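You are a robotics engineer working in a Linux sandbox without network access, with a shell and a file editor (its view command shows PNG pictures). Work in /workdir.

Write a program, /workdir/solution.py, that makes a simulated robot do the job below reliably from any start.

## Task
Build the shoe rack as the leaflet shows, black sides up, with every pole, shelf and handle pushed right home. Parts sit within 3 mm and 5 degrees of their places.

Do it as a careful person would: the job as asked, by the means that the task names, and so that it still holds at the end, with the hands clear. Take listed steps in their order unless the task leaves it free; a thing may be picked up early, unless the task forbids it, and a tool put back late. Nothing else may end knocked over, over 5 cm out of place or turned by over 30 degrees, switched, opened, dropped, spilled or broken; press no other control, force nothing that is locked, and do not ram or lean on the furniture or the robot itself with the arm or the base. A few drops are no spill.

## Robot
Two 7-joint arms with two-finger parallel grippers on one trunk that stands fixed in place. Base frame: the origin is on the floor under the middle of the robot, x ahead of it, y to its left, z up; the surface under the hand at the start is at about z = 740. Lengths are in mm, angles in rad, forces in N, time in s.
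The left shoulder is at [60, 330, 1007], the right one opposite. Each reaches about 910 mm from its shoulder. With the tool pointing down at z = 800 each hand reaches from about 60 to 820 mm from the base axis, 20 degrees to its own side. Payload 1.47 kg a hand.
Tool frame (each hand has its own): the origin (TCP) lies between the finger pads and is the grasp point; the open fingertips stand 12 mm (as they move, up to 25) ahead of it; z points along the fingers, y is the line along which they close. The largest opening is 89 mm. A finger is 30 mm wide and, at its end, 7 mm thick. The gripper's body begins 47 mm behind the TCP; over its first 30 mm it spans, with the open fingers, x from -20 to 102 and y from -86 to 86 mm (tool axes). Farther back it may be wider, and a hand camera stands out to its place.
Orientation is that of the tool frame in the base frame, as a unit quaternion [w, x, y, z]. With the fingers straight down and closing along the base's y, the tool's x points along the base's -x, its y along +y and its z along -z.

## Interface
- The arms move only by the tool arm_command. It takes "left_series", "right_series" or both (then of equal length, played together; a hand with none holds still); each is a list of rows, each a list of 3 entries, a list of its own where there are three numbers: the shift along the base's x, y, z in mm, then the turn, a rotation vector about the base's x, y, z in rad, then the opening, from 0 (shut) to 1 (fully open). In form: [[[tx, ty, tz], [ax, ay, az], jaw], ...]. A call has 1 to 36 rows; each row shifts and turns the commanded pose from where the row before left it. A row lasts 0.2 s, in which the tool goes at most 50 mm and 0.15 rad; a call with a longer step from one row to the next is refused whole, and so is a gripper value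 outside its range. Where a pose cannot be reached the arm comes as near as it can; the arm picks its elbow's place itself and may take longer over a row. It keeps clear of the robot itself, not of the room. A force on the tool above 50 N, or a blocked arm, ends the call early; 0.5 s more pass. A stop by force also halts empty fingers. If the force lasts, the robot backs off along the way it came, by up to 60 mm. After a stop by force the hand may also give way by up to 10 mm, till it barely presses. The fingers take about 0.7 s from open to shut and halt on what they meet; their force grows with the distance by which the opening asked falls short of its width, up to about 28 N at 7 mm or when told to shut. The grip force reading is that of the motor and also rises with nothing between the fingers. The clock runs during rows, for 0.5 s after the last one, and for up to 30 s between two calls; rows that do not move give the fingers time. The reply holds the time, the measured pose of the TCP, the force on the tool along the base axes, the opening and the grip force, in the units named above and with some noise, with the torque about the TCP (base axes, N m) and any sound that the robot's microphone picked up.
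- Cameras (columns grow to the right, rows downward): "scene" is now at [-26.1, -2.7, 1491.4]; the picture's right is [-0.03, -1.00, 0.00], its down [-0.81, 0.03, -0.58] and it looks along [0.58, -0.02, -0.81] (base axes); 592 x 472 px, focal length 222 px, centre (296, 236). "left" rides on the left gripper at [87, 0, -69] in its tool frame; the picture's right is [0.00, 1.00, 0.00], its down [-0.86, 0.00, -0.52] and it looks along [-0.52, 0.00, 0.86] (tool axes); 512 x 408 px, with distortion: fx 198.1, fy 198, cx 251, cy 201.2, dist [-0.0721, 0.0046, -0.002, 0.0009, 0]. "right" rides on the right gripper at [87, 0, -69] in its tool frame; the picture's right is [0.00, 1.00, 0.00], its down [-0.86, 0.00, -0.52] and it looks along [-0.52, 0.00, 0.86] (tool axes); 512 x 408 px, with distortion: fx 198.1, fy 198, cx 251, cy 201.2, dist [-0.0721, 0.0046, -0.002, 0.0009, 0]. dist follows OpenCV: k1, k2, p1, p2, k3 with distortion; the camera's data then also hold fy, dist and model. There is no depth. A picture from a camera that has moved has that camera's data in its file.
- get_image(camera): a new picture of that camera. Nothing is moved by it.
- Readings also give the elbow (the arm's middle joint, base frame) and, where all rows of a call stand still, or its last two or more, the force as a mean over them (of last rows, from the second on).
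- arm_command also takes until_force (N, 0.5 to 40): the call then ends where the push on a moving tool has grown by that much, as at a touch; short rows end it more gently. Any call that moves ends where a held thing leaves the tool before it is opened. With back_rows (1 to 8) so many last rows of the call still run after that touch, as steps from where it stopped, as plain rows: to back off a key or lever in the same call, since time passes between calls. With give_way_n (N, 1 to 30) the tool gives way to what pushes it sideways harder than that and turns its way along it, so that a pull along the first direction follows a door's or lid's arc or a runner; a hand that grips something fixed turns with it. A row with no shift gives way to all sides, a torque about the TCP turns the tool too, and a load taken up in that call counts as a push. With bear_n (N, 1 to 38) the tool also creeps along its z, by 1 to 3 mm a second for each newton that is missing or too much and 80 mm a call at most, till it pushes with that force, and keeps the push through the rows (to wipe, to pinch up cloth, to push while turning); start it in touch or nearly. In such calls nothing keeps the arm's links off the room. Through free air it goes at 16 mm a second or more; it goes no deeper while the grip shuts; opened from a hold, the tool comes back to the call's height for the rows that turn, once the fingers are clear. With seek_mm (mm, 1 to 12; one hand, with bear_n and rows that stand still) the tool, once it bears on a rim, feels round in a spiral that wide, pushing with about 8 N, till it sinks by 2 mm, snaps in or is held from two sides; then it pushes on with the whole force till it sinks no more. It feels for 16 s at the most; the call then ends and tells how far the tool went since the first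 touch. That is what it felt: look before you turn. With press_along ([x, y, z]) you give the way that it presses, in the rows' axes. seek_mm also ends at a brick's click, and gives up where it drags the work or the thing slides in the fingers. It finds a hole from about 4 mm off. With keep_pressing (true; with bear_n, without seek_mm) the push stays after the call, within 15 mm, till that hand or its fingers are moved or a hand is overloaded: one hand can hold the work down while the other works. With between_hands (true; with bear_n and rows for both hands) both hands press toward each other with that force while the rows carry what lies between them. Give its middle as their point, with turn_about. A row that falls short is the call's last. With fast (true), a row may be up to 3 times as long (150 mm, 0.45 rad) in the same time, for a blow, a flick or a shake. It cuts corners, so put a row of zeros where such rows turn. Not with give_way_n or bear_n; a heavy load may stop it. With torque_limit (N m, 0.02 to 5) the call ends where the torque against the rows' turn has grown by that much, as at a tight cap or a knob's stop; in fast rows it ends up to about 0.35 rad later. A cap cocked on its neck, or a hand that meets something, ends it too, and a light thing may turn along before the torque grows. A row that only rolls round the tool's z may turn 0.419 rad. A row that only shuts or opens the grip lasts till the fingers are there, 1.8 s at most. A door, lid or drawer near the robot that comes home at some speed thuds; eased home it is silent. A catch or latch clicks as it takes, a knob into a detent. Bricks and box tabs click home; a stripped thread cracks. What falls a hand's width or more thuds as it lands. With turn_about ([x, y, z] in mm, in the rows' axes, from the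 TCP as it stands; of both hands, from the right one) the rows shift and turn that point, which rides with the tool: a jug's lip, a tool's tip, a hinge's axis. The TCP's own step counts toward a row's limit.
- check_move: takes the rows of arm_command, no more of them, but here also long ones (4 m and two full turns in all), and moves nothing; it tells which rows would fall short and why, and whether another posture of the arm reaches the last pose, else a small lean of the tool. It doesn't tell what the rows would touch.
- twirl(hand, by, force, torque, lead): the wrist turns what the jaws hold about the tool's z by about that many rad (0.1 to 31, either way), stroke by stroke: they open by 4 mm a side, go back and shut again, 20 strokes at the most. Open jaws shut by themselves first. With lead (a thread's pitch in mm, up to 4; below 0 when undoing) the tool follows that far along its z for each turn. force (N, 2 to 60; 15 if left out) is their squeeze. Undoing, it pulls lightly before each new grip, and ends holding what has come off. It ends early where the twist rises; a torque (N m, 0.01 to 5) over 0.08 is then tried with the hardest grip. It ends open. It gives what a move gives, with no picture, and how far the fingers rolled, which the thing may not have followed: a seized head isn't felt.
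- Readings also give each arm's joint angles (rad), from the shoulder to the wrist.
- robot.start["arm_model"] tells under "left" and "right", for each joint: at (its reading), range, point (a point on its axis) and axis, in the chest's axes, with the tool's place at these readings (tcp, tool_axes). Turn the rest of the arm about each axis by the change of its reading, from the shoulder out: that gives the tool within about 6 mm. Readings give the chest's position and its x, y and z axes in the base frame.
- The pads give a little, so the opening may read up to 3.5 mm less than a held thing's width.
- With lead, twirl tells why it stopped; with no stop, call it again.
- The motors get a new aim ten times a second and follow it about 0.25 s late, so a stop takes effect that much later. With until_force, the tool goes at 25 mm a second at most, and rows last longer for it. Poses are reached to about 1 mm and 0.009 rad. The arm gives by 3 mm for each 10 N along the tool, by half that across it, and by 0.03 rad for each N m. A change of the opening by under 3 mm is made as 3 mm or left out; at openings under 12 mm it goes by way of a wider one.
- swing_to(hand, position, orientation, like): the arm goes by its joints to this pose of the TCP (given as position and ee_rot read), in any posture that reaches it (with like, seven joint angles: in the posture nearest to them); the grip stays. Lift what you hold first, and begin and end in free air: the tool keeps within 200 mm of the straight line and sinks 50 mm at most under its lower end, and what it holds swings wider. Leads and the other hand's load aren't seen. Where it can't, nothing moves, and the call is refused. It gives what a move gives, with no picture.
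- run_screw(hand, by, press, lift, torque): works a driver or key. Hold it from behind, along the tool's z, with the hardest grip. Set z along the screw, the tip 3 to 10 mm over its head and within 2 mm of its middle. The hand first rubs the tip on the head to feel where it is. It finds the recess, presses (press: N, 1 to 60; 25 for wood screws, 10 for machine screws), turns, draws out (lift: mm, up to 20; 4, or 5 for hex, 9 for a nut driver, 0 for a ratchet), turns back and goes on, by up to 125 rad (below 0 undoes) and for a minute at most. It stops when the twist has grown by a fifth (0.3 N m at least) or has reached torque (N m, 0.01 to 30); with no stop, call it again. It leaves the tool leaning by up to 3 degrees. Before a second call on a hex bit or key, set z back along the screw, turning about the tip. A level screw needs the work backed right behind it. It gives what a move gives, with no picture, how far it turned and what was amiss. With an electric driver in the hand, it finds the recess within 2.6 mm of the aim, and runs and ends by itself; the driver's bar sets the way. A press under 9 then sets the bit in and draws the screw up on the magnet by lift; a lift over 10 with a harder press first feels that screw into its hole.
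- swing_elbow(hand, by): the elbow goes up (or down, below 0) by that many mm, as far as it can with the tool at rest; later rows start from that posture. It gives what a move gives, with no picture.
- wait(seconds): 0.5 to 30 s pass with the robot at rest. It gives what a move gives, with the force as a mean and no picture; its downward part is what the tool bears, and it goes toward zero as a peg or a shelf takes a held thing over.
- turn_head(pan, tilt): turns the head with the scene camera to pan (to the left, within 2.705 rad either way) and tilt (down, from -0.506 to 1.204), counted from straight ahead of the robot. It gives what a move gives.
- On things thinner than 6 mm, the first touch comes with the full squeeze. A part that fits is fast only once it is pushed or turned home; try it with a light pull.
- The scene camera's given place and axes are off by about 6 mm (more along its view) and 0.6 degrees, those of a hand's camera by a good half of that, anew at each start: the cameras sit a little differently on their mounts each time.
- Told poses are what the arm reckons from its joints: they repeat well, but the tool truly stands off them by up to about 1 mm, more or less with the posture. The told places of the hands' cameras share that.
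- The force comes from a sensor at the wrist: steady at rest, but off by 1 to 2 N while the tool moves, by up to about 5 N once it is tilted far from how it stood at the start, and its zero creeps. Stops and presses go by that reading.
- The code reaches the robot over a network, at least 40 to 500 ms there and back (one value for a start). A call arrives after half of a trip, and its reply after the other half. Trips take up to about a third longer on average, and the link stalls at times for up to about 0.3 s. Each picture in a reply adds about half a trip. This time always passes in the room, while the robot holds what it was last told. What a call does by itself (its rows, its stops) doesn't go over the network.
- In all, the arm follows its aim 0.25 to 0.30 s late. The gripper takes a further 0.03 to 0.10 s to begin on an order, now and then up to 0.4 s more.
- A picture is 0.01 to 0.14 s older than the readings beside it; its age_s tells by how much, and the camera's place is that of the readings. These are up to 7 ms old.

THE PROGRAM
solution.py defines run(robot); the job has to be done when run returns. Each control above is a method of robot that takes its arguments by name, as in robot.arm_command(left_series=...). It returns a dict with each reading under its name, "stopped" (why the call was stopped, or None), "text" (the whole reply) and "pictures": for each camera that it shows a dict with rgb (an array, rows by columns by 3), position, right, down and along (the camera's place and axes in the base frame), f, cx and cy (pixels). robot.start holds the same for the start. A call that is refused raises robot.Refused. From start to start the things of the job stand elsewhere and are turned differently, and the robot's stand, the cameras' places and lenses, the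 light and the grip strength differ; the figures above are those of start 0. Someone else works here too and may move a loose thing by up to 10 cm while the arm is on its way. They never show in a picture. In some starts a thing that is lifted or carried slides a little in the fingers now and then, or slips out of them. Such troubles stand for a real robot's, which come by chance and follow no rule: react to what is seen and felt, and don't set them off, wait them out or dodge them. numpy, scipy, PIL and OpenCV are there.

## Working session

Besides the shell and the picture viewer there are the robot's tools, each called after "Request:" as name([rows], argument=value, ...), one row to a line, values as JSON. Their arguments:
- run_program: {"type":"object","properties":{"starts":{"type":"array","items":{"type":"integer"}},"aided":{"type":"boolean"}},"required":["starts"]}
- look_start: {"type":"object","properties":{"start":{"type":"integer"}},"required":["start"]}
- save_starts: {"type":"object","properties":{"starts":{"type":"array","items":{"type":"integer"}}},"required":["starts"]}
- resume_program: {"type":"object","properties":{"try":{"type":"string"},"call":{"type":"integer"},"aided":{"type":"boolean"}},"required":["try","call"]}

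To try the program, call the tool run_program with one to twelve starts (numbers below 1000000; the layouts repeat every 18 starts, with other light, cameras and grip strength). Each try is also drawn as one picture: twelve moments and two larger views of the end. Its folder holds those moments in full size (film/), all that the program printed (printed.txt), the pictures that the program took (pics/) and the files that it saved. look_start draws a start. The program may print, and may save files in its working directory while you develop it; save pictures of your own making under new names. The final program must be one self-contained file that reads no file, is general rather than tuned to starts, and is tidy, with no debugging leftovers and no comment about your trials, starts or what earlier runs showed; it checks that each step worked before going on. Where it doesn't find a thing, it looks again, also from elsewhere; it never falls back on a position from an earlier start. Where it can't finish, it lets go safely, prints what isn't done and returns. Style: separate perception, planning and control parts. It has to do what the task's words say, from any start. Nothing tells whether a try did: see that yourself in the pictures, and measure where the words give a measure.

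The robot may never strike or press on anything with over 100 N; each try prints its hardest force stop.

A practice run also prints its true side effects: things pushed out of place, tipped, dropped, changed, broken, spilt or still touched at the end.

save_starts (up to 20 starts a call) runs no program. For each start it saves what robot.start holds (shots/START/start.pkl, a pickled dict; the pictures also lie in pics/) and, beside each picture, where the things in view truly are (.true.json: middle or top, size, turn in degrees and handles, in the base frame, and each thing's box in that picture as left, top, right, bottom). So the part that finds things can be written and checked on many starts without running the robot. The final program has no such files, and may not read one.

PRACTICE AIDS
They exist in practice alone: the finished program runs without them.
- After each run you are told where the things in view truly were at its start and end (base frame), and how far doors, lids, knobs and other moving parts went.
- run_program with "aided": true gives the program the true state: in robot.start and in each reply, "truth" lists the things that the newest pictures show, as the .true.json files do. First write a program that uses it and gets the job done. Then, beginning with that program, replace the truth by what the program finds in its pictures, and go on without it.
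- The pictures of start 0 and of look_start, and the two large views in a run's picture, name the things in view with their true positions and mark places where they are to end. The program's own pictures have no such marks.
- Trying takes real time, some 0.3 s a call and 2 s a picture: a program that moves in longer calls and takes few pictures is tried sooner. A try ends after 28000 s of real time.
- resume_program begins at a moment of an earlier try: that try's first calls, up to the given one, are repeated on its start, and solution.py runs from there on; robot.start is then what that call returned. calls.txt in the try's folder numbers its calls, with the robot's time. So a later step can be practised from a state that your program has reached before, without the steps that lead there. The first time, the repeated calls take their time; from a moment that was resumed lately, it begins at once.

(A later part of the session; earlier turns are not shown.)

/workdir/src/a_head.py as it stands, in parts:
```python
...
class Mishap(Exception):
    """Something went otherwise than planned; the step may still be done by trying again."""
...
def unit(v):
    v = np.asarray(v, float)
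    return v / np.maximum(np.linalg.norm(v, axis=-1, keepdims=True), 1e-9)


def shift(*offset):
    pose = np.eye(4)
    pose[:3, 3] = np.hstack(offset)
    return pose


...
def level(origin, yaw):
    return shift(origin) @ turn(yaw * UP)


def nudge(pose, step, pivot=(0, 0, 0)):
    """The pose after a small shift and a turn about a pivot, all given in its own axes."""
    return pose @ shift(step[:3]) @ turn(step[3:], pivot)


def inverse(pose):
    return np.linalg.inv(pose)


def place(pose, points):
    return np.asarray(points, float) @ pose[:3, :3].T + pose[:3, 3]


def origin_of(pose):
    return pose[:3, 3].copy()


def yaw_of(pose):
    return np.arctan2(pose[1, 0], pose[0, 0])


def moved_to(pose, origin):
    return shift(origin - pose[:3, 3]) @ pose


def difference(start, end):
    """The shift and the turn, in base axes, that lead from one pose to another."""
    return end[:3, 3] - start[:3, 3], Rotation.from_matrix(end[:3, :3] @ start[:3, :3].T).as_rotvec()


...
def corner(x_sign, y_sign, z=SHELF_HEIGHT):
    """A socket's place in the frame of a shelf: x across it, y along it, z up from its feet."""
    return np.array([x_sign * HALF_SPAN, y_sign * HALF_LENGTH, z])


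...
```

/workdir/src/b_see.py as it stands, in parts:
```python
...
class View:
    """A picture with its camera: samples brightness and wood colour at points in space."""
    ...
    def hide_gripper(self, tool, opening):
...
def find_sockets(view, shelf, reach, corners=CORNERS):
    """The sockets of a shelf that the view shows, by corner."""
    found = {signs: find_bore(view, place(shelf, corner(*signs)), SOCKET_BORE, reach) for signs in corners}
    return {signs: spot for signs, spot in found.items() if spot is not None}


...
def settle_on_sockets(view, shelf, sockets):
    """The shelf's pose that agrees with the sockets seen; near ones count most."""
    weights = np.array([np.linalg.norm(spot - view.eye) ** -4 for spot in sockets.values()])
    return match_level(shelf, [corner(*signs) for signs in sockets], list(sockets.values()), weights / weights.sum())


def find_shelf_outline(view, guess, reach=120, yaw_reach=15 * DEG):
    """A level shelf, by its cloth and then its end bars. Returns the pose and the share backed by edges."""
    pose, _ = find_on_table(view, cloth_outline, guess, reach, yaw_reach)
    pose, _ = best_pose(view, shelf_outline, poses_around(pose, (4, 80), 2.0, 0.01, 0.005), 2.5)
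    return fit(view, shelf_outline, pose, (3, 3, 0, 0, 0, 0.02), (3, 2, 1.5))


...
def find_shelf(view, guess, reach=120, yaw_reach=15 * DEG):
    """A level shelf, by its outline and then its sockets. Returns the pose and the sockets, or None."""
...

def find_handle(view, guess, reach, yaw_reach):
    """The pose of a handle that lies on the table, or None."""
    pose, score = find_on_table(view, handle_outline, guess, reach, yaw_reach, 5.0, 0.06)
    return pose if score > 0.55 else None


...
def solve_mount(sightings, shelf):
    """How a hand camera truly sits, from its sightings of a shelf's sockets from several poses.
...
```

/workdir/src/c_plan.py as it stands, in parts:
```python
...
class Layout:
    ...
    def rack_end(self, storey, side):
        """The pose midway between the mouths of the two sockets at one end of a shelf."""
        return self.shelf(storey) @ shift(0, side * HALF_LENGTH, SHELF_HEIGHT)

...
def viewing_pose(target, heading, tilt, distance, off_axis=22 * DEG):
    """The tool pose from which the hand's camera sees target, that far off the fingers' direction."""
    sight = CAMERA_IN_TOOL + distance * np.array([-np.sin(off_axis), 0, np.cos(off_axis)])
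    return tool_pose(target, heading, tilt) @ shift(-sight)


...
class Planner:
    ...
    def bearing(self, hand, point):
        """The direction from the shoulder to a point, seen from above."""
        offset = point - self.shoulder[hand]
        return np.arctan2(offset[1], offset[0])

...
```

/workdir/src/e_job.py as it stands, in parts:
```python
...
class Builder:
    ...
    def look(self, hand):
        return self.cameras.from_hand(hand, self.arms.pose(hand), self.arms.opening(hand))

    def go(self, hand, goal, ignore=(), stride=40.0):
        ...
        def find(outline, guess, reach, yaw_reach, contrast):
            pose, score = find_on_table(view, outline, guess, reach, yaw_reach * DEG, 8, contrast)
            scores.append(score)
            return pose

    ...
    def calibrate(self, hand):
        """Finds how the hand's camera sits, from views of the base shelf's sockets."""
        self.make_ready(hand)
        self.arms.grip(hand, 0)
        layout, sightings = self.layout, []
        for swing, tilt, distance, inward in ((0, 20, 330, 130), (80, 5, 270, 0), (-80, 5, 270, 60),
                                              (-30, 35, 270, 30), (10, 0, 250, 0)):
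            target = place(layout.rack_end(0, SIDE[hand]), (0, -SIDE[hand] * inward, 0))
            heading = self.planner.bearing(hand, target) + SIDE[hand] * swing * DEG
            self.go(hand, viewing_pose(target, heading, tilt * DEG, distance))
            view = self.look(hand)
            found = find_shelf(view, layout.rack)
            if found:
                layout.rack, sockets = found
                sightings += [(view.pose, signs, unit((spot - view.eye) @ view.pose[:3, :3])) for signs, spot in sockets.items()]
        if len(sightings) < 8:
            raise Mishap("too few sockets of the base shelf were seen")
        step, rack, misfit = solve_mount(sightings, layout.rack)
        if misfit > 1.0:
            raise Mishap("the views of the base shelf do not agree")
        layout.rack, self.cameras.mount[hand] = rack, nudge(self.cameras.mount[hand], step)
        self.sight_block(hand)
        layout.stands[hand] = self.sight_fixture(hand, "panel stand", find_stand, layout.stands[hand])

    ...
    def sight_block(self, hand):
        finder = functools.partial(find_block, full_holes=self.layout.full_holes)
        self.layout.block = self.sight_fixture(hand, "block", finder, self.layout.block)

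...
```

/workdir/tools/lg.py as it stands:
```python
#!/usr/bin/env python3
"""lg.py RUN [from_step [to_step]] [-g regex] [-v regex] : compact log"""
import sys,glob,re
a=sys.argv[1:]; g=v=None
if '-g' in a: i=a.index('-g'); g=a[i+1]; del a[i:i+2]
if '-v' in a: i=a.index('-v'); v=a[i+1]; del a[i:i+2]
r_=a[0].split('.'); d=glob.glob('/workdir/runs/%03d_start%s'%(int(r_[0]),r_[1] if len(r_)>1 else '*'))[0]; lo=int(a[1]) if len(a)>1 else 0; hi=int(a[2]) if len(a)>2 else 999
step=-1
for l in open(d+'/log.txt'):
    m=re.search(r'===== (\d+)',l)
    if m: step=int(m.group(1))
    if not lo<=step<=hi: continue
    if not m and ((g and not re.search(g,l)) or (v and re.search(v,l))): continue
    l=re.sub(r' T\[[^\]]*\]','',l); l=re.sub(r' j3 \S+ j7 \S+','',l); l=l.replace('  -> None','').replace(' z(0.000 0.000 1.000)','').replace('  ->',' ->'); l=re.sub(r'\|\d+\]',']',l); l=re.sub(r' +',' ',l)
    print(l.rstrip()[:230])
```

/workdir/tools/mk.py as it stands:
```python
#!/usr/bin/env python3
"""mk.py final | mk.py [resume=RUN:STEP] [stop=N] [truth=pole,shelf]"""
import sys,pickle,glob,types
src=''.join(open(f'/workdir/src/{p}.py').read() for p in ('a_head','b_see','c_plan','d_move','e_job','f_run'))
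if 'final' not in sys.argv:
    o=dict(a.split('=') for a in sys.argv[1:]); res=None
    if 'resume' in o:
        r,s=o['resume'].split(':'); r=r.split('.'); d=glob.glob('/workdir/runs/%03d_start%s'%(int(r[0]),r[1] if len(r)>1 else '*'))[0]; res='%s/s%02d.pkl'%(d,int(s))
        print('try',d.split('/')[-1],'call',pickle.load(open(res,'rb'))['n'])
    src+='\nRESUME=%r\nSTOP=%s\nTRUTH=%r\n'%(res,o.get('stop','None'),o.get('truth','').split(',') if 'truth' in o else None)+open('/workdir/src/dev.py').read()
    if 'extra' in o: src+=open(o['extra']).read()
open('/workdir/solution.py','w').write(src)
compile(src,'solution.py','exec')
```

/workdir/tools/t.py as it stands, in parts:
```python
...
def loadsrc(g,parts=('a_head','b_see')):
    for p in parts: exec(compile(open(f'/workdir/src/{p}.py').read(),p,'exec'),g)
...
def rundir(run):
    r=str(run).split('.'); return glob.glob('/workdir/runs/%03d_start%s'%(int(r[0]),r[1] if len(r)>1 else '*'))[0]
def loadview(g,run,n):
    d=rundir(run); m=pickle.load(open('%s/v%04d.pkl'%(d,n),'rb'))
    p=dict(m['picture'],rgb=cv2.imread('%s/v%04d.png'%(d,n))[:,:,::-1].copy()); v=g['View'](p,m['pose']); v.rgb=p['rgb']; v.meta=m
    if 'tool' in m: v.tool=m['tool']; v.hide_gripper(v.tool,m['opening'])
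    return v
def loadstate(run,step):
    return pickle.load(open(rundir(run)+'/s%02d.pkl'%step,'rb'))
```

```bash
cd /workdir; cat > tmp/cal_test.py <<'EOF'
import sys,glob,os,pickle,itertools
sys.path.insert(0,'/workdir/tools')
from t import *
from multiprocessing import Pool
G={}; loadsrc(G); globals().update({k:v for k,v in G.items() if not k.startswith('__')})
def find_shelf2(view,guess):
    pose,_=find_shelf_outline(view,guess)
    pose,_=fit(view,shelf_outline,pose,(6,6,8,0.01,0.01,0.02),(6,4,3,2))
    sockets=find_sockets(view,pose,8)
    while len(sockets)>=2:
        settled=settle_on_sockets(view,pose,sockets)
        misfit={s:np.linalg.norm(place(settled,corner(*s))-p)/np.linalg.norm(p-view.eye) for s,p in sockets.items()}
        worst=max(misfit,key=misfit.get)
        if misfit[worst]<0.02: return moved_to(level((0,0,0),yaw_of(settled)),origin_of(settled)*(1,1,0)+TABLE_Z*UP),sockets
        del sockets[worst]
def job(a):
    run,step,seed=a
    try: s0,s1=loadstate(run,step),loadstate(run,step+1)
    except Exception: return
    hand=HANDS[step-1]; d=rundir(run)
    ids=[int(f[-8:-4]) for f in sorted(glob.glob(d+'/v*.pkl')) if s0['n']<int(f[-8:-4])<=s1['n']][:5]
    ref=s1['cameras']['mount'][hand]; rng=np.random.default_rng(seed+ids[0])
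    told=s0['cameras']['mount'][hand]
    if seed: told=nudge(ref,np.r_[rng.normal(0,1,3)*(4,4,7),rng.normal(0,.45*DEG,3)])
    out=[]
    for mode in range(3):
        rack=s0['layout']['rack']; sight=[]; mount=told; mis=9
        for n in ids:
            V=loadview(G,run,n); p=dict(V.meta['picture'],rgb=V.rgb); v=View(p,V.tool@mount); v.hide_gripper(V.tool,V.meta['opening'])
            f=(find_shelf2 if mode==1 else find_shelf)(v,rack)
            if f:
                rack,so=f; sight+=[(V.tool@told,s,unit((p-v.eye)@v.pose[:3,:3])) for s,p in so.items()]
                if mode==2: st,rack,mis=solve_mount(sight,rack); mount=nudge(told,st)
        if len(sight)>=4: st,rack,mis=solve_mount(sight,rack); mount=nudge(told,st)
        out.append((len(sight),mis,np.linalg.norm(place(mount,(0,0,200))-place(ref,(0,0,200)))))
    return a,difference(np.eye(4),inverse(ref)@told)[0],out
if __name__=='__main__':
    runs=['%d.%s'%(int(d.split('/')[-1][:3]),d.split('start')[-1]) for d in sorted(glob.glob('/workdir/runs/05[345]_*'))]
    with Pool(os.cpu_count()) as P: R=[r for r in P.map(job,[(r,s,k) for r in runs for s in (1,2) for k in (0,1)]) if r]
    np.set_printoptions(precision=1,suppress=True)
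    for k in (0,1):
        A=np.array([r[2] for r in R if r[0][2]==k]); print('seed',k,len(A),'err sd',np.std([r[1] for r in R if r[0][2]==k],axis=0))
        for m in range(3): print(m,'n mean %.1f'%A[:,m,0].mean(),'n<8',(A[:,m,0]<8).sum(),'min',A[:,m,0].min(),'mis>1',(A[:,m,1]>1).sum(),'err',np.percentile(A[:,m,2],[50,90,100]))
EOF
nproc; time OMP_NUM_THREADS=1 OPENBLAS_NUM_THREADS=1 python3 tmp/cal_test.py
```

```text
2
seed 0 68 err sd [2.4 2.1 4. ]
0 n mean 11.4 n<8 1 min 7.0 mis>1 0 err [0.  0.  0.5]
1 n mean 11.7 n<8 1 min 7.0 mis>1 0 err [0.  0.2 0.6]
2 n mean 11.7 n<8 0 min 8.0 mis>1 0 err [0.  0.4 0.6]
seed 1 68 err sd [ 2.2  2.2 10. ]
0 n mean 8.2 n<8 26 min 0.0 mis>1 8 err [ 0.7  9.7 18.9]
1 n mean 8.8 n<8 22 min 0.0 mis>1 6 err [ 0.4  2.  18.9]
2 n mean 9.6 n<8 13 min 0.0 mis>1 6 err [ 0.2  8.8 18.9]
real	4m8.586s
user	7m19.633s
sys	0m22.311s
```

```bash
cd /workdir; python3 - <<'EOF'
s=open('tmp/cal_test.py').read()
s=s.replace("np.random.default_rng(seed+ids[0])","np.random.default_rng(int(run.split('.')[1])*10+step)").replace("(4,4,7)","(4,4,7)")
s=s.replace("for mode in range(3):","for mode in (2,3,4):").replace("(find_shelf2 if mode==1 else find_shelf)","{2:find_shelf,3:find_shelf2,4:find_shelf3}[mode]").replace("if mode==2:","if mode>=2:")
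s=s.replace("def job(a):","""def find_shelf3(view,guess):
    fs=[find_shelf(view,shift(dz*UP)@guess) for dz in (0,-9,9)]
    f=max(fs,key=lambda f:len(f[1]) if f else 0)
    if f: return moved_to(f[0],origin_of(f[0])*(1,1,0)+TABLE_Z*UP),f[1]
def job(a):""").replace("for k in (0,1)]","for k in (1,)]").replace("for k in (0,1):","for k in (1,):")
open('tmp/cal_test.py','w').write(s)
EOF
time OMP_NUM_THREADS=1 OPENBLAS_NUM_THREADS=1 python3 tmp/cal_test.py
```

```text
seed 1 68 err sd [3.9 4.3 6.7]
0 n mean 11.2 n<8 5 min 5.0 mis>1 0 err [ 0.2  0.6 15.8]
1 n mean 11.4 n<8 2 min 6.0 mis>1 0 err [0.2 0.5 0.7]
2 n mean 12.0 n<8 0 min 10.0 mis>1 0 err [0.2 0.4 0.7]
real	3m44.503s
user	6m2.287s
sys	0m24.678s
```

```bash
cd /workdir; python3 - <<'EOF'
p='src/b_see.py'; s=open(p).read()
s=s.replace('''def find_handle(view, guess, reach, yaw_reach):''','''def find_shelf_roughly(view, guess):
    """Like find_shelf for a camera that is not yet calibrated, to which the shelf may seem higher or lower."""
    finds = [find for rise in (0, -9, 9) if (find := find_shelf(view, shift(rise * UP) @ guess))]
    if not finds:
        return None
    pose, sockets = max(finds, key=lambda find: len(find[1]))
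    return shift((guess[2, 3] - pose[2, 3]) * UP) @ pose, sockets


def find_handle(view, guess, reach, yaw_reach):''')
open(p,'w').write(s)
p='src/e_job.py'; s=open(p).read()
old=s[s.index("        layout, sightings = self.layout, []\n"):s.index("        self.sight_block(hand)\n        layout.stands[hand] = self.sight_fixture")]
new='''        layout, mount, sightings, misfit = self.layout, self.cameras.mount[hand], [], np.inf
        for swing, tilt, distance, inward in ((0, 20, 330, 130), (80, 5, 270, 0), (-80, 5, 270, 60),
                                              (-30, 35, 270, 30), (10, 0, 250, 0)):
            target = place(layout.rack_end(0, SIDE[hand]), (0, -SIDE[hand] * inward, 0))
            heading = self.planner.bearing(hand, target) + SIDE[hand] * swing * DEG
            self.go(hand, viewing_pose(target, heading, tilt * DEG, distance))
            view = self.look(hand)
            found = find_shelf_roughly(view, layout.rack)
            if found:
                sightings += [(self.arms.pose(hand) @ mount, signs, unit((spot - view.eye) @ view.pose[:3, :3]))
                              for signs, spot in found[1].items()]
                step, layout.rack, misfit = solve_mount(sightings, found[0])
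                self.cameras.mount[hand] = nudge(mount, step)
        if len(sightings) < 8 or misfit > 1.0:
            self.cameras.mount[hand] = mount
            raise Mishap("the views of the base shelf's sockets were too few, or did not agree")
'''
s=s.replace(old,new); open(p,'w').write(s)
EOF
tools/mk.py; python3 --version
```

```text
Python 3.13.15
```

Request:
run_program(starts=[98,76,94,108,109,110,111,112,113,114,115,116], aided=true)

```text
start 98: the program ran to its end; ended at 1251 s after 768 calls; force stops 0; side effects: none; picture: runs/064_start98/film.png
truly, at the start (base frame, mm): cloth shelf middle [476.0, -22.0, 763.0], turned -90.0 degrees; cloth shelf middle [481.0, 455.0, 763.0], turned -178.0 degrees; cloth shelf middle [501.0, -504.0, 763.0], turned 2.0 degrees; steel pole middle [715.0, 141.0, 825.0], turned -98.0 degrees; steel pole middle [710.0, 90.0, 825.0], turned -98.0 degrees; steel pole middle [701.0, 44.0, 825.0], turned -98.0 degrees; steel pole middle [694.0, -7.0, 825.0], turned -98.0 degrees; sleeved panel middle [475.0, 251.0, 812.0], turned -92.0 degrees; sleeved panel middle [551.0, -276.0, 812.0], turned -89.0 degrees; steel pole middle [687.0, -56.0, 825.0], turned -98.0 degrees; steel pole middle [683.0, -104.0, 825.0], turned -98.0 degrees; steel pole middle [677.0, -158.0, 825.0], turned -98.0 degrees; steel pole middle [670.0, -205.0, 825.0], turned -98.0 degrees; sleeved panel middle [476.0, 301.0, 812.0], turned -92.0 degrees; sleeved panel middle [552.0, -326.0, 812.0], turned -89.0 degrees; rack handle middle [285.0, 97.0, 748.0], turned 3.0 degrees
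truly, at the end (base frame, mm): cloth shelf middle [479.0, -27.0, 763.0], turned -89.0 degrees; cloth shelf middle [479.0, -27.0, 934.0], turned 91.0 degrees; cloth shelf middle [479.0, -27.0, 1105.0], turned 91.0 degrees; sleeved panel middle [477.0, 176.0, 846.0], turned -89.0 degrees; sleeved panel middle [482.0, -228.0, 846.0], turned -89.0 degrees; steel pole middle [380.0, -231.0, 1019.0], turned -127.0 degrees; sleeved panel middle [476.0, 175.0, 1017.0], turned -90.0 degrees; sleeved panel middle [481.0, -228.0, 1017.0], turned -89.0 degrees; rack handle middle [476.0, 175.0, 1152.0], turned 91.0 degrees; rack handle middle [481.0, -230.0, 1151.0], turned -89.0 degrees
NOT DONE []
calls 768 clock 1250.9 cpu 31

start 76: the program ran to its end; ended at 1574 s after 864 calls; force stops 0; side effects: none; picture: runs/064_start76/film.png
truly, at the start (base frame, mm): cloth shelf middle [484.0, -45.0, 763.0], turned -90.0 degrees; cloth shelf middle [480.0, 466.0, 763.0], turned 1.0 degrees; cloth shelf middle [490.0, -511.0, 763.0], turned 0.0 degrees; steel pole middle [683.0, 123.0, 825.0], turned -93.0 degrees; steel pole middle [683.0, 73.0, 825.0], turned -93.0 degrees; steel pole middle [678.0, 26.0, 825.0], turned -92.0 degrees; steel pole middle [676.0, -25.0, 825.0], turned -92.0 degrees; sleeved panel middle [494.0, 240.0, 812.0], turned -98.0 degrees; sleeved panel middle [458.0, -301.0, 812.0], turned -91.0 degrees; steel pole middle [674.0, -75.0, 825.0], turned -92.0 degrees; steel pole middle [675.0, -123.0, 825.0], turned -92.0 degrees; steel pole middle [673.0, -177.0, 825.0], turned -93.0 degrees; steel pole middle [671.0, -225.0, 825.0], turned -92.0 degrees; sleeved panel middle [501.0, 289.0, 812.0], turned -98.0 degrees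; sleeved panel middle [457.0, -351.0, 812.0], turned -91.0 degrees; rack handle middle [294.0, 96.0, 748.0], turned -4.0 degrees
truly, at the end (base frame, mm): cloth shelf middle [487.0, -48.0, 763.0], turned -90.0 degrees; cloth shelf middle [487.0, -48.0, 934.0], turned -90.0 degrees; cloth shelf middle [487.0, -48.0, 1105.0], turned 90.0 degrees; steel pole middle [384.0, 154.0, 1020.0], turned -49.0 degrees; sleeved panel middle [486.0, 154.0, 846.0], turned -89.0 degrees; sleeved panel middle [489.0, -251.0, 846.0], turned -90.0 degrees; steel pole middle [387.0, -251.0, 1019.0], turned -124.0 degrees; sleeved panel middle [486.0, 153.0, 1017.0], turned -90.0 degrees; sleeved panel middle [489.0, -251.0, 1017.0], turned -89.0 degrees; rack handle middle [486.0, 154.0, 1152.0], turned 90.0 degrees; rack handle middle [488.0, -251.0, 1151.0], turned -90.0 degrees
(step 17 call 618) left handle: the handle was not seen in the hand
(step 17 call 639) left handle: the handle was not seen in the hand
(step 17 call 661) left handle: the handle was not seen in the hand
(step 17 call 682) left handle: the handle was not seen in the hand
NOT DONE []
calls 864 clock 1573.8 cpu 34

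start 94: the program ran to its end; ended at 1199 s after 785 calls; force stops 0; side effects: none; picture: runs/064_start94/film.png
truly, at the start (base frame, mm): cloth shelf middle [484.0, -45.0, 763.0], turned -90.0 degrees; cloth shelf middle [479.0, 466.0, 763.0], turned 1.0 degrees; cloth shelf middle [490.0, -511.0, 763.0], turned 0.0 degrees; steel pole middle [683.0, 124.0, 825.0], turned -93.0 degrees; steel pole middle [683.0, 73.0, 825.0], turned -92.0 degrees; steel pole middle [678.0, 26.0, 825.0], turned -92.0 degrees; steel pole middle [676.0, -25.0, 825.0], turned -92.0 degrees; sleeved panel middle [494.0, 240.0, 812.0], turned -98.0 degrees; sleeved panel middle [458.0, -301.0, 812.0], turned -91.0 degrees; steel pole middle [674.0, -75.0, 825.0], turned -92.0 degrees; steel pole middle [675.0, -123.0, 825.0], turned -92.0 degrees; steel pole middle [674.0, -177.0, 825.0], turned -93.0 degrees; steel pole middle [672.0, -225.0, 825.0], turned -92.0 degrees; sleeved panel middle [501.0, 290.0, 812.0], turned -98.0 degrees; sleeved panel middle [457.0, -351.0, 812.0], turned -91.0 degrees; rack handle middle [294.0, 97.0, 748.0], turned -4.0 degrees
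truly, at the end (base frame, mm): cloth shelf middle [486.0, -46.0, 763.0], turned -90.0 degrees; cloth shelf middle [486.0, -46.0, 934.0], turned -90.0 degrees; cloth shelf middle [486.0, -46.0, 1105.0], turned 90.0 degrees; sleeved panel middle [486.0, 157.0, 846.0], turned -90.0 degrees; sleeved panel middle [488.0, -248.0, 846.0], turned -90.0 degrees; steel pole middle [385.0, -249.0, 1019.0], turned -124.0 degrees; sleeved panel middle [485.0, 157.0, 1017.0], turned -90.0 degrees; sleeved panel middle [487.0, -248.0, 1017.0], turned -90.0 degrees; rack handle middle [485.0, 156.0, 1152.0], turned 90.0 degrees; rack handle middle [486.0, -249.0, 1151.0], turned -90.0 degrees
(step 18 call 703) right handle: the rack was not found
NOT DONE []
calls 785 clock 1199.0 cpu 31

start 108: the program ran to its end; ended at 1411 s after 772 calls; force stops 0; side effects: none; picture: runs/064_start108/film.png
truly, at the start (base frame, mm): cloth shelf middle [461.0, -37.0, 763.0], turned -90.0 degrees; cloth shelf middle [470.0, 460.0, 763.0], turned 1.0 degrees; cloth shelf middle [473.0, -503.0, 763.0], turned -1.0 degrees; steel pole middle [667.0, 102.0, 825.0], turned -86.0 degrees; steel pole middle [674.0, 52.0, 825.0], turned -86.0 degrees; steel pole middle [675.0, 5.0, 825.0], turned -86.0 degrees; steel pole middle [679.0, -46.0, 825.0], turned -86.0 degrees; sleeved panel middle [525.0, 258.0, 812.0], turned -88.0 degrees; sleeved panel middle [470.0, -299.0, 812.0], turned -90.0 degrees; steel pole middle [683.0, -96.0, 825.0], turned -86.0 degrees; steel pole middle [689.0, -144.0, 825.0], turned -86.0 degrees; steel pole middle [694.0, -197.0, 825.0], turned -86.0 degrees; steel pole middle [698.0, -245.0, 825.0], turned -86.0 degrees; sleeved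 panel middle [524.0, 308.0, 812.0], turned -88.0 degrees; sleeved panel middle [470.0, -349.0, 812.0], turned -90.0 degrees; rack handle middle [279.0, 130.0, 748.0], turned -1.0 degrees
truly, at the end (base frame, mm): cloth shelf middle [464.0, -40.0, 763.0], turned -90.0 degrees; cloth shelf middle [464.0, -40.0, 934.0], turned -90.0 degrees; cloth shelf middle [463.0, -40.0, 1105.0], turned 90.0 degrees; sleeved panel middle [464.0, 162.0, 846.0], turned -90.0 degrees; sleeved panel middle [464.0, -243.0, 846.0], turned -90.0 degrees; steel pole middle [362.0, -243.0, 1019.0], turned -157.0 degrees; sleeved panel middle [463.0, 161.0, 1017.0], turned -90.0 degrees; sleeved panel middle [464.0, -243.0, 1017.0], turned -90.0 degrees; rack handle middle [463.0, 162.0, 1152.0], turned 90.0 degrees; rack handle middle [463.0, -243.0, 1151.0], turned -90.0 degrees
(step 14 call 460) right panel on shelf 2: the part slipped out of the right hand
NOT DONE []
calls 772 clock 1410.3 cpu 31

start 109: the program ran to its end; ended at 1207 s after 774 calls; force stops 0; side effects: none; picture: runs/064_start109/film.png
truly, at the start (base frame, mm): cloth shelf middle [529.0, -8.0, 763.0], turned -88.0 degrees; cloth shelf middle [494.0, 447.0, 763.0], turned 0.0 degrees; cloth shelf middle [534.0, -512.0, 763.0], turned 0.0 degrees; steel pole middle [695.0, 181.0, 825.0], turned -92.0 degrees; steel pole middle [696.0, 131.0, 825.0], turned -92.0 degrees; steel pole middle [692.0, 83.0, 825.0], turned -92.0 degrees; steel pole middle [690.0, 33.0, 825.0], turned -92.0 degrees; sleeved panel middle [543.0, 250.0, 812.0], turned -90.0 degrees; sleeved panel middle [654.0, -283.0, 812.0], turned -83.0 degrees; steel pole middle [689.0, -17.0, 825.0], turned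 -92.0 degrees; steel pole middle [690.0, -65.0, 825.0], turned -92.0 degrees; steel pole middle [689.0, -119.0, 825.0], turned -92.0 degrees; steel pole middle [687.0, -167.0, 825.0], turned -92.0 degrees; sleeved panel middle [543.0, 300.0, 812.0], turned -90.0 degrees; sleeved panel middle [660.0, -333.0, 812.0], turned -83.0 degrees; rack handle middle [346.0, 129.0, 748.0], turned 3.0 degrees
truly, at the end (base frame, mm): cloth shelf middle [532.0, -8.0, 763.0], turned -88.0 degrees; cloth shelf middle [532.0, -8.0, 934.0], turned -88.0 degrees; cloth shelf middle [531.0, -8.0, 1105.0], turned 92.0 degrees; sleeved panel middle [526.0, 194.0, 846.0], turned -88.0 degrees; sleeved panel middle [538.0, -211.0, 846.0], turned -88.0 degrees; steel pole middle [639.0, -207.0, 848.0], turned -152.0 degrees; steel pole middle [436.0, -214.0, 1019.0], turned -79.0 degrees; sleeved panel middle [524.0, 195.0, 1017.0], turned -88.0 degrees; sleeved panel middle [538.0, -211.0, 1017.0], turned -88.0 degrees; rack handle middle [525.0, 194.0, 1152.0], turned 92.0 degrees; rack handle middle [537.0, -210.0, 1151.0], turned -88.0 degrees
NOT DONE []
calls 774 clock 1206.5 cpu 30

start 110: the program ran to its end; ended at 1267 s after 783 calls; force stops 0; side effects: none; picture: runs/064_start110/film.png
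truly, at the start (base frame, mm): cloth shelf middle [501.0, -74.0, 763.0], turned -92.0 degrees; cloth shelf middle [471.0, 409.0, 763.0], turned 0.0 degrees; cloth shelf middle [472.0, -548.0, 763.0], turned 3.0 degrees; steel pole middle [663.0, 73.0, 825.0], turned -91.0 degrees; steel pole middle [665.0, 22.0, 825.0], turned -91.0 degrees; steel pole middle [662.0, -25.0, 825.0], turned -91.0 degrees; steel pole middle [661.0, -76.0, 825.0], turned -91.0 degrees; sleeved panel middle [476.0, 186.0, 812.0], turned -94.0 degrees; sleeved panel middle [493.0, -333.0, 812.0], turned -92.0 degrees; steel pole middle [660.0, -126.0, 825.0], turned -91.0 degrees; steel pole middle [662.0, -174.0, 825.0], turned -91.0 degrees; steel pole middle [663.0, -228.0, 825.0], turned -91.0 degrees; steel pole middle [662.0, -276.0, 825.0], turned -91.0 degrees; sleeved panel middle [480.0, 236.0, 812.0], turned -94.0 degrees; sleeved panel middle [492.0, -383.0, 812.0], turned -92.0 degrees; rack handle middle [293.0, 71.0, 748.0], turned 0.0 degrees
truly, at the end (base frame, mm): cloth shelf middle [502.0, -73.0, 763.0], turned -92.0 degrees; cloth shelf middle [502.0, -74.0, 934.0], turned -92.0 degrees; cloth shelf middle [501.0, -74.0, 1105.0], turned 88.0 degrees; sleeved panel middle [508.0, 129.0, 846.0], turned -92.0 degrees; sleeved panel middle [497.0, -276.0, 846.0], turned -91.0 degrees; sleeved panel middle [508.0, 130.0, 1017.0], turned -92.0 degrees; sleeved panel middle [496.0, -276.0, 1017.0], turned -92.0 degrees; rack handle middle [508.0, 129.0, 1152.0], turned 88.0 degrees; rack handle middle [496.0, -276.0, 1151.0], turned -92.0 degrees
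(step 10 call 326) front left pole on shelf 2: the pole did not go into its socket
(step 10 call 338) front left pole on shelf 2: the pole did not go into its socket
(step 10 call 350) front left pole on shelf 2: the pole did not go into its socket
NOT DONE []
calls 783 clock 1266.4 cpu 31

start 111: the program ran to its end; ended at 1174 s after 757 calls; force stops 0; side effects: none; picture: runs/064_start111/film.png
truly, at the start (base frame, mm): cloth shelf middle [482.0, 36.0, 763.0], turned -92.0 degrees; cloth shelf middle [468.0, 514.0, 763.0], turned 1.0 degrees; cloth shelf middle [504.0, -454.0, 763.0], turned -1.0 degrees; steel pole middle [689.0, 180.0, 825.0], turned -94.0 degrees; steel pole middle [688.0, 130.0, 825.0], turned -94.0 degrees; steel pole middle [683.0, 83.0, 825.0], turned -94.0 degrees; steel pole middle [679.0, 32.0, 825.0], turned -94.0 degrees; sleeved panel middle [549.0, 298.0, 812.0], turned -92.0 degrees; sleeved panel middle [533.0, -241.0, 812.0], turned -88.0 degrees; steel pole middle [675.0, -18.0, 825.0], turned -94.0 degrees; steel pole middle [675.0, -66.0, 825.0], turned -94.0 degrees; steel pole middle [672.0, -120.0, 825.0], turned -94.0 degrees; steel pole middle [669.0, -168.0, 825.0], turned -94.0 degrees; sleeved panel middle [551.0, 348.0, 812.0], turned -92.0 degrees; sleeved panel middle [534.0, -291.0, 812.0], turned -88.0 degrees; rack handle middle [281.0, 183.0, 748.0], turned 6.0 degrees
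truly, at the end (base frame, mm): cloth shelf middle [485.0, 37.0, 763.0], turned -91.0 degrees; cloth shelf middle [485.0, 37.0, 934.0], turned -91.0 degrees; cloth shelf middle [484.0, 37.0, 1105.0], turned 89.0 degrees; sleeved panel middle [491.0, 239.0, 846.0], turned -91.0 degrees; sleeved panel middle [480.0, -166.0, 846.0], turned -91.0 degrees; steel pole middle [378.0, -163.0, 1019.0], turned -116.0 degrees; sleeved panel middle [490.0, 240.0, 1017.0], turned -92.0 degrees; sleeved panel middle [480.0, -166.0, 1017.0], turned -91.0 degrees; rack handle middle [490.0, 239.0, 1152.0], turned 89.0 degrees; rack handle middle [479.0, -166.0, 1151.0], turned -91.0 degrees
NOT DONE []
calls 757 clock 1173.9 cpu 30

start 112: the program ran to its end; ended at 1182 s after 774 calls; force stops 0; side effects: none; picture: runs/064_start112/film.png
truly, at the start (base frame, mm): cloth shelf middle [484.0, -45.0, 763.0], turned -90.0 degrees; cloth shelf middle [479.0, 466.0, 763.0], turned 1.0 degrees; cloth shelf middle [490.0, -511.0, 763.0], turned 0.0 degrees; steel pole middle [683.0, 124.0, 825.0], turned -93.0 degrees; steel pole middle [683.0, 73.0, 825.0], turned -92.0 degrees; steel pole middle [678.0, 26.0, 825.0], turned -92.0 degrees; steel pole middle [676.0, -25.0, 825.0], turned -92.0 degrees; sleeved panel middle [494.0, 240.0, 812.0], turned -98.0 degrees; sleeved panel middle [458.0, -301.0, 812.0], turned -91.0 degrees; steel pole middle [674.0, -75.0, 825.0], turned -92.0 degrees; steel pole middle [675.0, -123.0, 825.0], turned -92.0 degrees; steel pole middle [674.0, -177.0, 825.0], turned -93.0 degrees; steel pole middle [672.0, -225.0, 825.0], turned -92.0 degrees; sleeved panel middle [501.0, 290.0, 812.0], turned -98.0 degrees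; sleeved panel middle [457.0, -351.0, 812.0], turned -91.0 degrees; rack handle middle [294.0, 97.0, 748.0], turned -4.0 degrees
truly, at the end (base frame, mm): cloth shelf middle [486.0, -45.0, 763.0], turned -90.0 degrees; cloth shelf middle [486.0, -45.0, 934.0], turned -90.0 degrees; cloth shelf middle [485.0, -45.0, 1105.0], turned 90.0 degrees; sleeved panel middle [486.0, 157.0, 846.0], turned -90.0 degrees; sleeved panel middle [487.0, -248.0, 846.0], turned -90.0 degrees; steel pole middle [385.0, -248.0, 1019.0], turned -123.0 degrees; sleeved panel middle [486.0, 156.0, 1017.0], turned -90.0 degrees; sleeved panel middle [486.0, -248.0, 1017.0], turned -90.0 degrees; rack handle middle [485.0, 157.0, 1152.0], turned 90.0 degrees; rack handle middle [486.0, -248.0, 1151.0], turned -90.0 degrees
NOT DONE []
calls 774 clock 1181.7 cpu 30

start 113: the program ran to its end; ended at 1433 s after 802 calls; force stops 0; side effects: none; picture: runs/064_start113/film.png
truly, at the start (base frame, mm): cloth shelf middle [486.0, -19.0, 763.0], turned -89.0 degrees; cloth shelf middle [475.0, 455.0, 763.0], turned 0.0 degrees; cloth shelf middle [661.0, -508.0, 763.0], turned -179.0 degrees; steel pole middle [648.0, 175.0, 825.0], turned -90.0 degrees; steel pole middle [650.0, 125.0, 825.0], turned -90.0 degrees; steel pole middle [648.0, 78.0, 825.0], turned -90.0 degrees; steel pole middle [648.0, 27.0, 825.0], turned -90.0 degrees; sleeved panel middle [562.0, 248.0, 812.0], turned -97.0 degrees; sleeved panel middle [480.0, -287.0, 812.0], turned -85.0 degrees; steel pole middle [648.0, -23.0, 825.0], turned -90.0 degrees; steel pole middle [650.0, -71.0, 825.0], turned -90.0 degrees; steel pole middle [651.0, -125.0, 825.0], turned -90.0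 degrees; steel pole middle [651.0, -173.0, 825.0], turned -90.0 degrees; sleeved panel middle [568.0, 298.0, 812.0], turned -97.0 degrees; sleeved panel middle [485.0, -337.0, 812.0], turned -85.0 degrees; rack handle middle [301.0, 123.0, 748.0], turned 3.0 degrees
truly, at the end (base frame, mm): cloth shelf middle [490.0, -20.0, 763.0], turned -89.0 degrees; cloth shelf middle [490.0, -20.0, 934.0], turned -89.0 degrees; cloth shelf middle [490.0, -20.0, 1105.0], turned -89.0 degrees; sleeved panel middle [488.0, 182.0, 846.0], turned -90.0 degrees; sleeved panel middle [492.0, -223.0, 846.0], turned -90.0 degrees; steel pole middle [390.0, -224.0, 1019.0], turned -92.0 degrees; sleeved panel middle [488.0, 181.0, 1017.0], turned -90.0 degrees; sleeved panel middle [492.0, -222.0, 1017.0], turned -89.0 degrees; rack handle middle [488.0, 182.0, 1152.0], turned 91.0 degrees; rack handle middle [492.0, -223.0, 1151.0], turned -89.0 degrees
(step 7 call 190) right panel on shelf 1: the part slipped out of the right hand
(step 9 call 249) shelf 2: the part slipped out of the left hand
NOT DONE []
calls 802 clock 1433.0 cpu 32

start 114: the program ran to its end; ended at 1172 s after 753 calls; force stops 0; side effects: none; picture: runs/064_start114/film.png
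truly, at the start (base frame, mm): cloth shelf middle [480.0, -13.0, 763.0], turned -92.0 degrees; cloth shelf middle [468.0, 462.0, 763.0], turned -2.0 degrees; cloth shelf middle [446.0, -478.0, 763.0], turned 1.0 degrees; steel pole middle [699.0, 145.0, 825.0], turned -92.0 degrees; steel pole middle [700.0, 95.0, 825.0], turned -92.0 degrees; steel pole middle [697.0, 48.0, 825.0], turned -92.0 degrees; steel pole middle [695.0, -3.0, 825.0], turned -92.0 degrees; sleeved panel middle [519.0, 245.0, 812.0], turned -86.0 degrees; sleeved panel middle [505.0, -272.0, 812.0], turned -86.0 degrees; steel pole middle [694.0, -53.0, 825.0], turned -92.0 degrees; steel pole middle [695.0, -101.0, 825.0], turned -92.0 degrees; steel pole middle [695.0, -155.0, 825.0], turned -92.0 degrees; steel pole middle [693.0, -203.0, 825.0], turned -92.0 degrees; sleeved panel middle [516.0, 294.0, 812.0], turned -86.0 degrees; sleeved panel middle [509.0, -322.0, 812.0], turned -86.0 degrees; rack handle middle [297.0, 164.0, 748.0], turned 0.0 degrees
truly, at the end (base frame, mm): cloth shelf middle [482.0, -13.0, 763.0], turned -91.0 degrees; cloth shelf middle [482.0, -13.0, 934.0], turned -91.0 degrees; cloth shelf middle [482.0, -13.0, 1105.0], turned 89.0 degrees; sleeved panel middle [488.0, 190.0, 846.0], turned -92.0 degrees; sleeved panel middle [477.0, -215.0, 846.0], turned -92.0 degrees; sleeved panel middle [487.0, 189.0, 1017.0], turned -91.0 degrees; sleeved panel middle [477.0, -214.0, 1017.0], turned -91.0 degrees; rack handle middle [487.0, 190.0, 1152.0], turned 89.0 degrees; rack handle middle [477.0, -215.0, 1151.0], turned -91.0 degrees
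NOT DONE []
calls 753 clock 1172.0 cpu 30

start 115: the program ran to its end; ended at 1433 s after 743 calls; force stops 0; side effects: none; picture: runs/064_start115/film.png
truly, at the start (base frame, mm): cloth shelf middle [477.0, -14.0, 763.0], turned -93.0 degrees; cloth shelf middle [475.0, 455.0, 763.0], turned 0.0 degrees; cloth shelf middle [486.0, -493.0, 763.0], turned 0.0 degrees; steel pole middle [647.0, 117.0, 825.0], turned -71.0 degrees; steel pole middle [665.0, 70.0, 825.0], turned -71.0 degrees; steel pole middle [678.0, 25.0, 825.0], turned -71.0 degrees; steel pole middle [695.0, -23.0, 825.0], turned -71.0 degrees; sleeved panel middle [500.0, 247.0, 812.0], turned -85.0 degrees; sleeved panel middle [507.0, -289.0, 812.0], turned -85.0 degrees; steel pole middle [711.0, -70.0, 825.0], turned -71.0 degrees; steel pole middle [729.0, -115.0, 825.0], turned -71.0 degrees; steel pole middle [748.0, -166.0, 825.0], turned -71.0 degrees; steel pole middle [763.0, -211.0, 825.0], turned -71.0 degrees; sleeved panel middle [496.0, 296.0, 812.0], turned -85.0 degrees; sleeved panel middle [512.0, -339.0, 812.0], turned -85.0 degrees; rack handle middle [267.0, 124.0, 748.0], turned 0.0 degrees
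truly, at the end (base frame, mm): cloth shelf middle [478.0, -19.0, 763.0], turned -93.0 degrees; cloth shelf middle [478.0, -18.0, 934.0], turned -93.0 degrees; cloth shelf middle [477.0, -18.0, 1105.0], turned 87.0 degrees; sleeved panel middle [487.0, 183.0, 846.0], turned -93.0 degrees; sleeved panel middle [469.0, -221.0, 846.0], turned -93.0 degrees; steel pole middle [367.0, -216.0, 1019.0], turned -49.0 degrees; sleeved panel middle [487.0, 183.0, 1017.0], turned -93.0 degrees; sleeved panel middle [469.0, -220.0, 1017.0], turned -92.0 degrees; rack handle middle [487.0, 184.0, 1152.0], turned 87.0 degrees; rack handle middle [468.0, -221.0, 1151.0], turned -93.0 degrees
NOT DONE []
calls 743 clock 1432.6 cpu 30

start 116: the program ran to its end; ended at 1197 s after 761 calls; force stops 0; side effects: none; picture: runs/064_start116/film.png
truly, at the start (base frame, mm): cloth shelf middle [476.0, -22.0, 763.0], turned -90.0 degrees; cloth shelf middle [481.0, 455.0, 763.0], turned -178.0 degrees; cloth shelf middle [501.0, -504.0, 763.0], turned 2.0 degrees; steel pole middle [715.0, 141.0, 825.0], turned -98.0 degrees; steel pole middle [710.0, 90.0, 825.0], turned -98.0 degrees; steel pole middle [701.0, 44.0, 825.0], turned -98.0 degrees; steel pole middle [694.0, -7.0, 825.0], turned -98.0 degrees; sleeved panel middle [475.0, 251.0, 812.0], turned -92.0 degrees; sleeved panel middle [551.0, -276.0, 812.0], turned -89.0 degrees; steel pole middle [687.0, -56.0, 825.0], turned -98.0 degrees; steel pole middle [683.0, -104.0, 825.0], turned -98.0 degrees; steel pole middle [677.0, -158.0, 825.0], turned -98.0 degrees; steel pole middle [670.0, -205.0, 825.0], turned -98.0 degrees; sleeved panel middle [476.0, 301.0, 812.0], turned -92.0 degrees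; sleeved panel middle [552.0, -326.0, 812.0], turned -89.0 degrees; rack handle middle [285.0, 97.0, 748.0], turned 3.0 degrees
truly, at the end (base frame, mm): cloth shelf middle [479.0, -25.0, 763.0], turned -90.0 degrees; cloth shelf middle [478.0, -26.0, 934.0], turned 90.0 degrees; cloth shelf middle [478.0, -26.0, 1105.0], turned 90.0 degrees; sleeved panel middle [479.0, 177.0, 846.0], turned -90.0 degrees; sleeved panel middle [480.0, -228.0, 846.0], turned -90.0 degrees; sleeved panel middle [478.0, 177.0, 1017.0], turned -90.0 degrees; sleeved panel middle [480.0, -228.0, 1017.0], turned -90.0 degrees; rack handle middle [478.0, 177.0, 1152.0], turned 90.0 degrees; rack handle middle [479.0, -228.0, 1151.0], turned -90.0 degrees
NOT DONE []
calls 761 clock 1196.6 cpu 30
```

```bash
cd /workdir; tools/lg.py 64.110 10 10 -v 'route|raise_elbow|out of reach' | head -75
```

```text
[303] ===== 10 front left pole on shelf 2
[304] travel right at <404.6 -394.9 1084.9 y-15.41 z(0.044 -0.004 -0.999)> F[ 0.6 0.3 -0.1] o0.0 sw2
[305] travel right at <301.1 -514.8 1179.0 y-37.34 z(-0.006 0.002 -1.000)> F[ 0. -0.1 0. ] o0.0 sw13
[305] best_stance -> (-0.207, (0.087, 8))
[306] grip -> 24.000 left at <519.6 124.4 990.8 y-23.91 z(0.076 -0.038 -0.996)> F[0. 0. 0.2] o24.0 sw-1
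[307] travel left at <664.5 24.7 939.5 y-11.84 z(0.091 -0.017 -0.996)> F[ 0.2 -0.3 0.6] o24.0 sw-13
[308] view 308 left
[311] align left at <662.5 23.3 895.6 y-11.84 z(0.091 -0.017 -0.996)> F[ 0.3 -0.1 0.2] o24.0 sw-13
[312] grip -> 10.000 left at <662.5 23.4 895.5 y-11.84 z(0.091 -0.017 -0.996)> F[0.2 0. 0.3] o10.0 sw-13
[314] view 314 left
[314] HELD pole truth-belief [2. 0.1 0. ] tilt 1 yaw -91.0
[314] best_stance -> (-0.519, 0)
[315] travel left at <662.9 22.9 1170.0 y-9.64 z(0.457 -0.205 -0.866)> F[-0.3 0.5 0.6] o10.0 sw-8
[316] travel left at <367.2 155.6 1130.4 y-29.47 z(0.085 -0.047 -0.995)> F[ 0.3 -0.4 -0.1] o10.0 sw12
[317] view 317 left
[317] HELD pole truth-belief [-0.7 0.9 -1.9] tilt 2 yaw -109.0
[317] find_sockets -> {(-1, 1):[407.2 131.8 957. ]}
[318] travel left at <406.1 132.4 1122.2 y-29.58 z(0.083 -0.045 -0.996)> F[-0.1 -0.2 0.1] o10.0 sw9
[321] align left at <406.9 132.3 1122.6 y-29.47 z(0.083 -0.045 -0.996)> F[ 0. -0.1 0. ] o10.0 sw9
[322] touch -> True left at <406.9 131.8 1105.7 y-29.47 z(0.083 -0.045 -0.996)> F[ 0.2 -0.5 0.6] o10.0 sw9
[323] travel left at <406.8 132.7 1132.0 y-30.05 z(0.083 -0.045 -0.996)> F[ 0.2 -0.1 0.1] o10.0 sw9
[324] travel left at <466.0 69.8 1130.6 y-30.05 z(0.083 -0.045 -0.996)> F[-0.1 0.1 0.3] o10.0 sw1
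[325] touch -> True left at <466.0 70.0 1094.2 y-30.05 z(0.083 -0.045 -0.996)> F[ 0. -0.2 0.9] o10.0 sw1
[326] travel left at <465.7 69.3 1130.2 y-29.57 z(0.075 -0.045 -0.996)> F[ 0. -0.5 0. ] o10.0 sw1
[326] EXC Mishap('the pole did not go into its socket')
[326] ===== 10 front left pole on shelf 2
[326] best_stance -> (-0.519, 0)
[327] travel left at <367.5 153.8 1134.8 y-29.57 z(0.077 -0.045 -0.996)> F[ 0. -0.1 -0.1] o10.0 sw10
[328] view 328 left
[328] HELD pole truth-belief [0.6 0.5 2.4] tilt 1 yaw -109.0
[328] find_sockets -> {(-1, 1):[407. 131.7 957. ]}
[329] travel left at <406.6 132.1 1126.5 y-29.57 z(0.079 -0.046 -0.996)> F[ 0.7 0.1 -0.6] o10.0 sw7
[333] align left at <407.3 132.0 1126.7 y-29.58 z(0.081 -0.044 -0.996)> F[ 0.3 -0.3 -0.1] o10.0 sw7
[334] touch -> False left at <407.0 131.9 1100.3 y-29.58 z(0.083 -0.047 -0.995)> F[ 0.5 -0.4 3.1] o10.0 sw7
[335] travel left at <406.2 132.2 1137.1 y-29.58 z(0.081 -0.044 -0.996)> F[ 0.3 -0.2 0. ] o10.0 sw7
[336] travel left at <465.4 69.0 1134.9 y-29.58 z(0.081 -0.044 -0.996)> F[0.3 0. 0.8] o10.0 sw1
[337] touch -> True left at <465.7 68.9 1094.3 y-29.58 z(0.081 -0.044 -0.996)> F[ 0. -0.3 0.8] o10.0 sw1
[338] travel left at <465.0 69.7 1133.4 y-29.69 z(0.079 -0.044 -0.996)> F[ 0.2 -0.4 0. ] o10.0 sw1
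[338] EXC Mishap('the pole did not go into its socket')
[338] ===== 10 front left pole on shelf 2
[338] best_stance -> (-0.519, 0)
[339] travel left at <366.6 154.5 1134.8 y-29.58 z(0.081 -0.044 -0.996)> F[ 0.7 -0.3 -0.4] o10.0 sw9
[340] view 340 left
[340] HELD pole truth-belief [ 1.2 -0.3 2.5] tilt 1 yaw -109.0
[340] find_sockets -> {(-1, 1):[406.5 132.3 957. ]}
[341] travel left at <405.7 133.1 1126.0 y-29.58 z(0.081 -0.044 -0.996)> F[-0.3 -0.1 0.6] o10.0 sw6
[345] align left at <406.5 132.0 1126.7 y-29.58 z(0.081 -0.044 -0.996)> F[ 0.3 -0.2 0.2] o10.0 sw6
[346] touch -> False left at <406.8 131.8 1100.3 y-29.58 z(0.083 -0.045 -0.996)> F[-0.3 -0.2 3.5] o10.0 sw6
[347] travel left at <405.9 133.2 1136.6 y-29.58 z(0.081 -0.044 -0.996)> F[ 0.4 0. -0.3] o10.0 sw6
[348] travel left at <464.7 70.6 1134.8 y-29.58 z(0.081 -0.044 -0.996)> F[0. 0.1 0.1] o10.0 sw1
[349] touch -> True left at <464.6 70.3 1094.3 y-29.58 z(0.081 -0.044 -0.996)> F[ 0. -0.5 0.3] o10.0 sw1
[350] travel left at <465.4 70.3 1133.4 y-30.04 z(0.071 -0.044 -0.997)> F[ 0.8 -0.1 -0.2] o10.0 sw1
[350] EXC Mishap('the pole did not go into its socket')
[350] ===== 10 front left pole on shelf 2
[350] best_stance -> (-0.519, 0)
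[351] travel left at <367.1 155.4 1135.3 y-30.04 z(0.075 -0.045 -0.996)> F[ 0.3 -0.1 0.5] o10.0 sw7
[352] view 352 left
[352] HELD pole truth-belief [ 1.1 -0.2 2. ] tilt 1 yaw -109.0
[352] find_sockets -> {(-1, 1):[406.6 132.2 957. ]}
[353] travel left at <407.0 133.1 1125.9 y-30.04 z(0.073 -0.044 -0.996)> F[ 0.1 -0.3 0.1] o10.0 sw5
[357] align left at <407.0 131.7 1126.5 y-30.04 z(0.073 -0.044 -0.996)> F[0.4 0.2 0. ] o10.0 sw5
[358] touch -> True left at <407.4 131.7 1101.0 y-30.04 z(0.073 -0.044 -0.996)> F[ 0.4 -0.3 0.6] o10.0 sw5
[359] touch -> False left at <409.0 130.9 1099.4 y-30.07 z(0.089 -0.055 -0.995)> F[ 0.4 -0.3 17.6] o10.0 sw5
[360] grip -> 25.600 left at <408.8 131.0 1099.4 y-30.07 z(0.087 -0.054 -0.995)> F[ 0.5 -0.1 0. ] o25.6 sw5
[362] grip -> 0.000 left at <407.0 132.0 1153.3 y-30.05 z(0.081 -0.045 -0.996)> F[0.2 0. 0.1] o0.0 sw5
[362] best_stance -> (-0.519, 0.087)
[363] travel left at <403.9 134.4 1144.1 y-29.58 z(0.081 -0.044 -0.996)> F[ 0. -0.4 -0.1] o0.0 sw5
[363] align left at <403.9 134.4 1144.1 y-29.58 z(0.081 -0.044 -0.996)> F[ 0. -0.4 -0.1] o0.0 sw5
[364] touch -> True left at <404.7 134.1 1130.0 y-29.58 z(0.081 -0.044 -0.996)> F[ 0.3 -0.3 0.9] o0.0 sw5
[370] press -> 1097.007 left at <404.5 133.8 1120.9 y-29.58 z(0.083 -0.045 -0.996)> F[ 0.2 -0.2 32.8] o0.0 sw5
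[371] ease_off left at <403.9 134.2 1121.4 y-29.58 z(0.077 -0.043 -0.996)> F[-0.3 0.5 3.1] o0.0 sw5
[372] travel left at <404.2 133.7 1143.6 y-29.58 z(0.077 -0.043 -0.996)> F[ 0.4 -0.1 0.1] o0.0 sw4
[372] press_home -> -1.474
```

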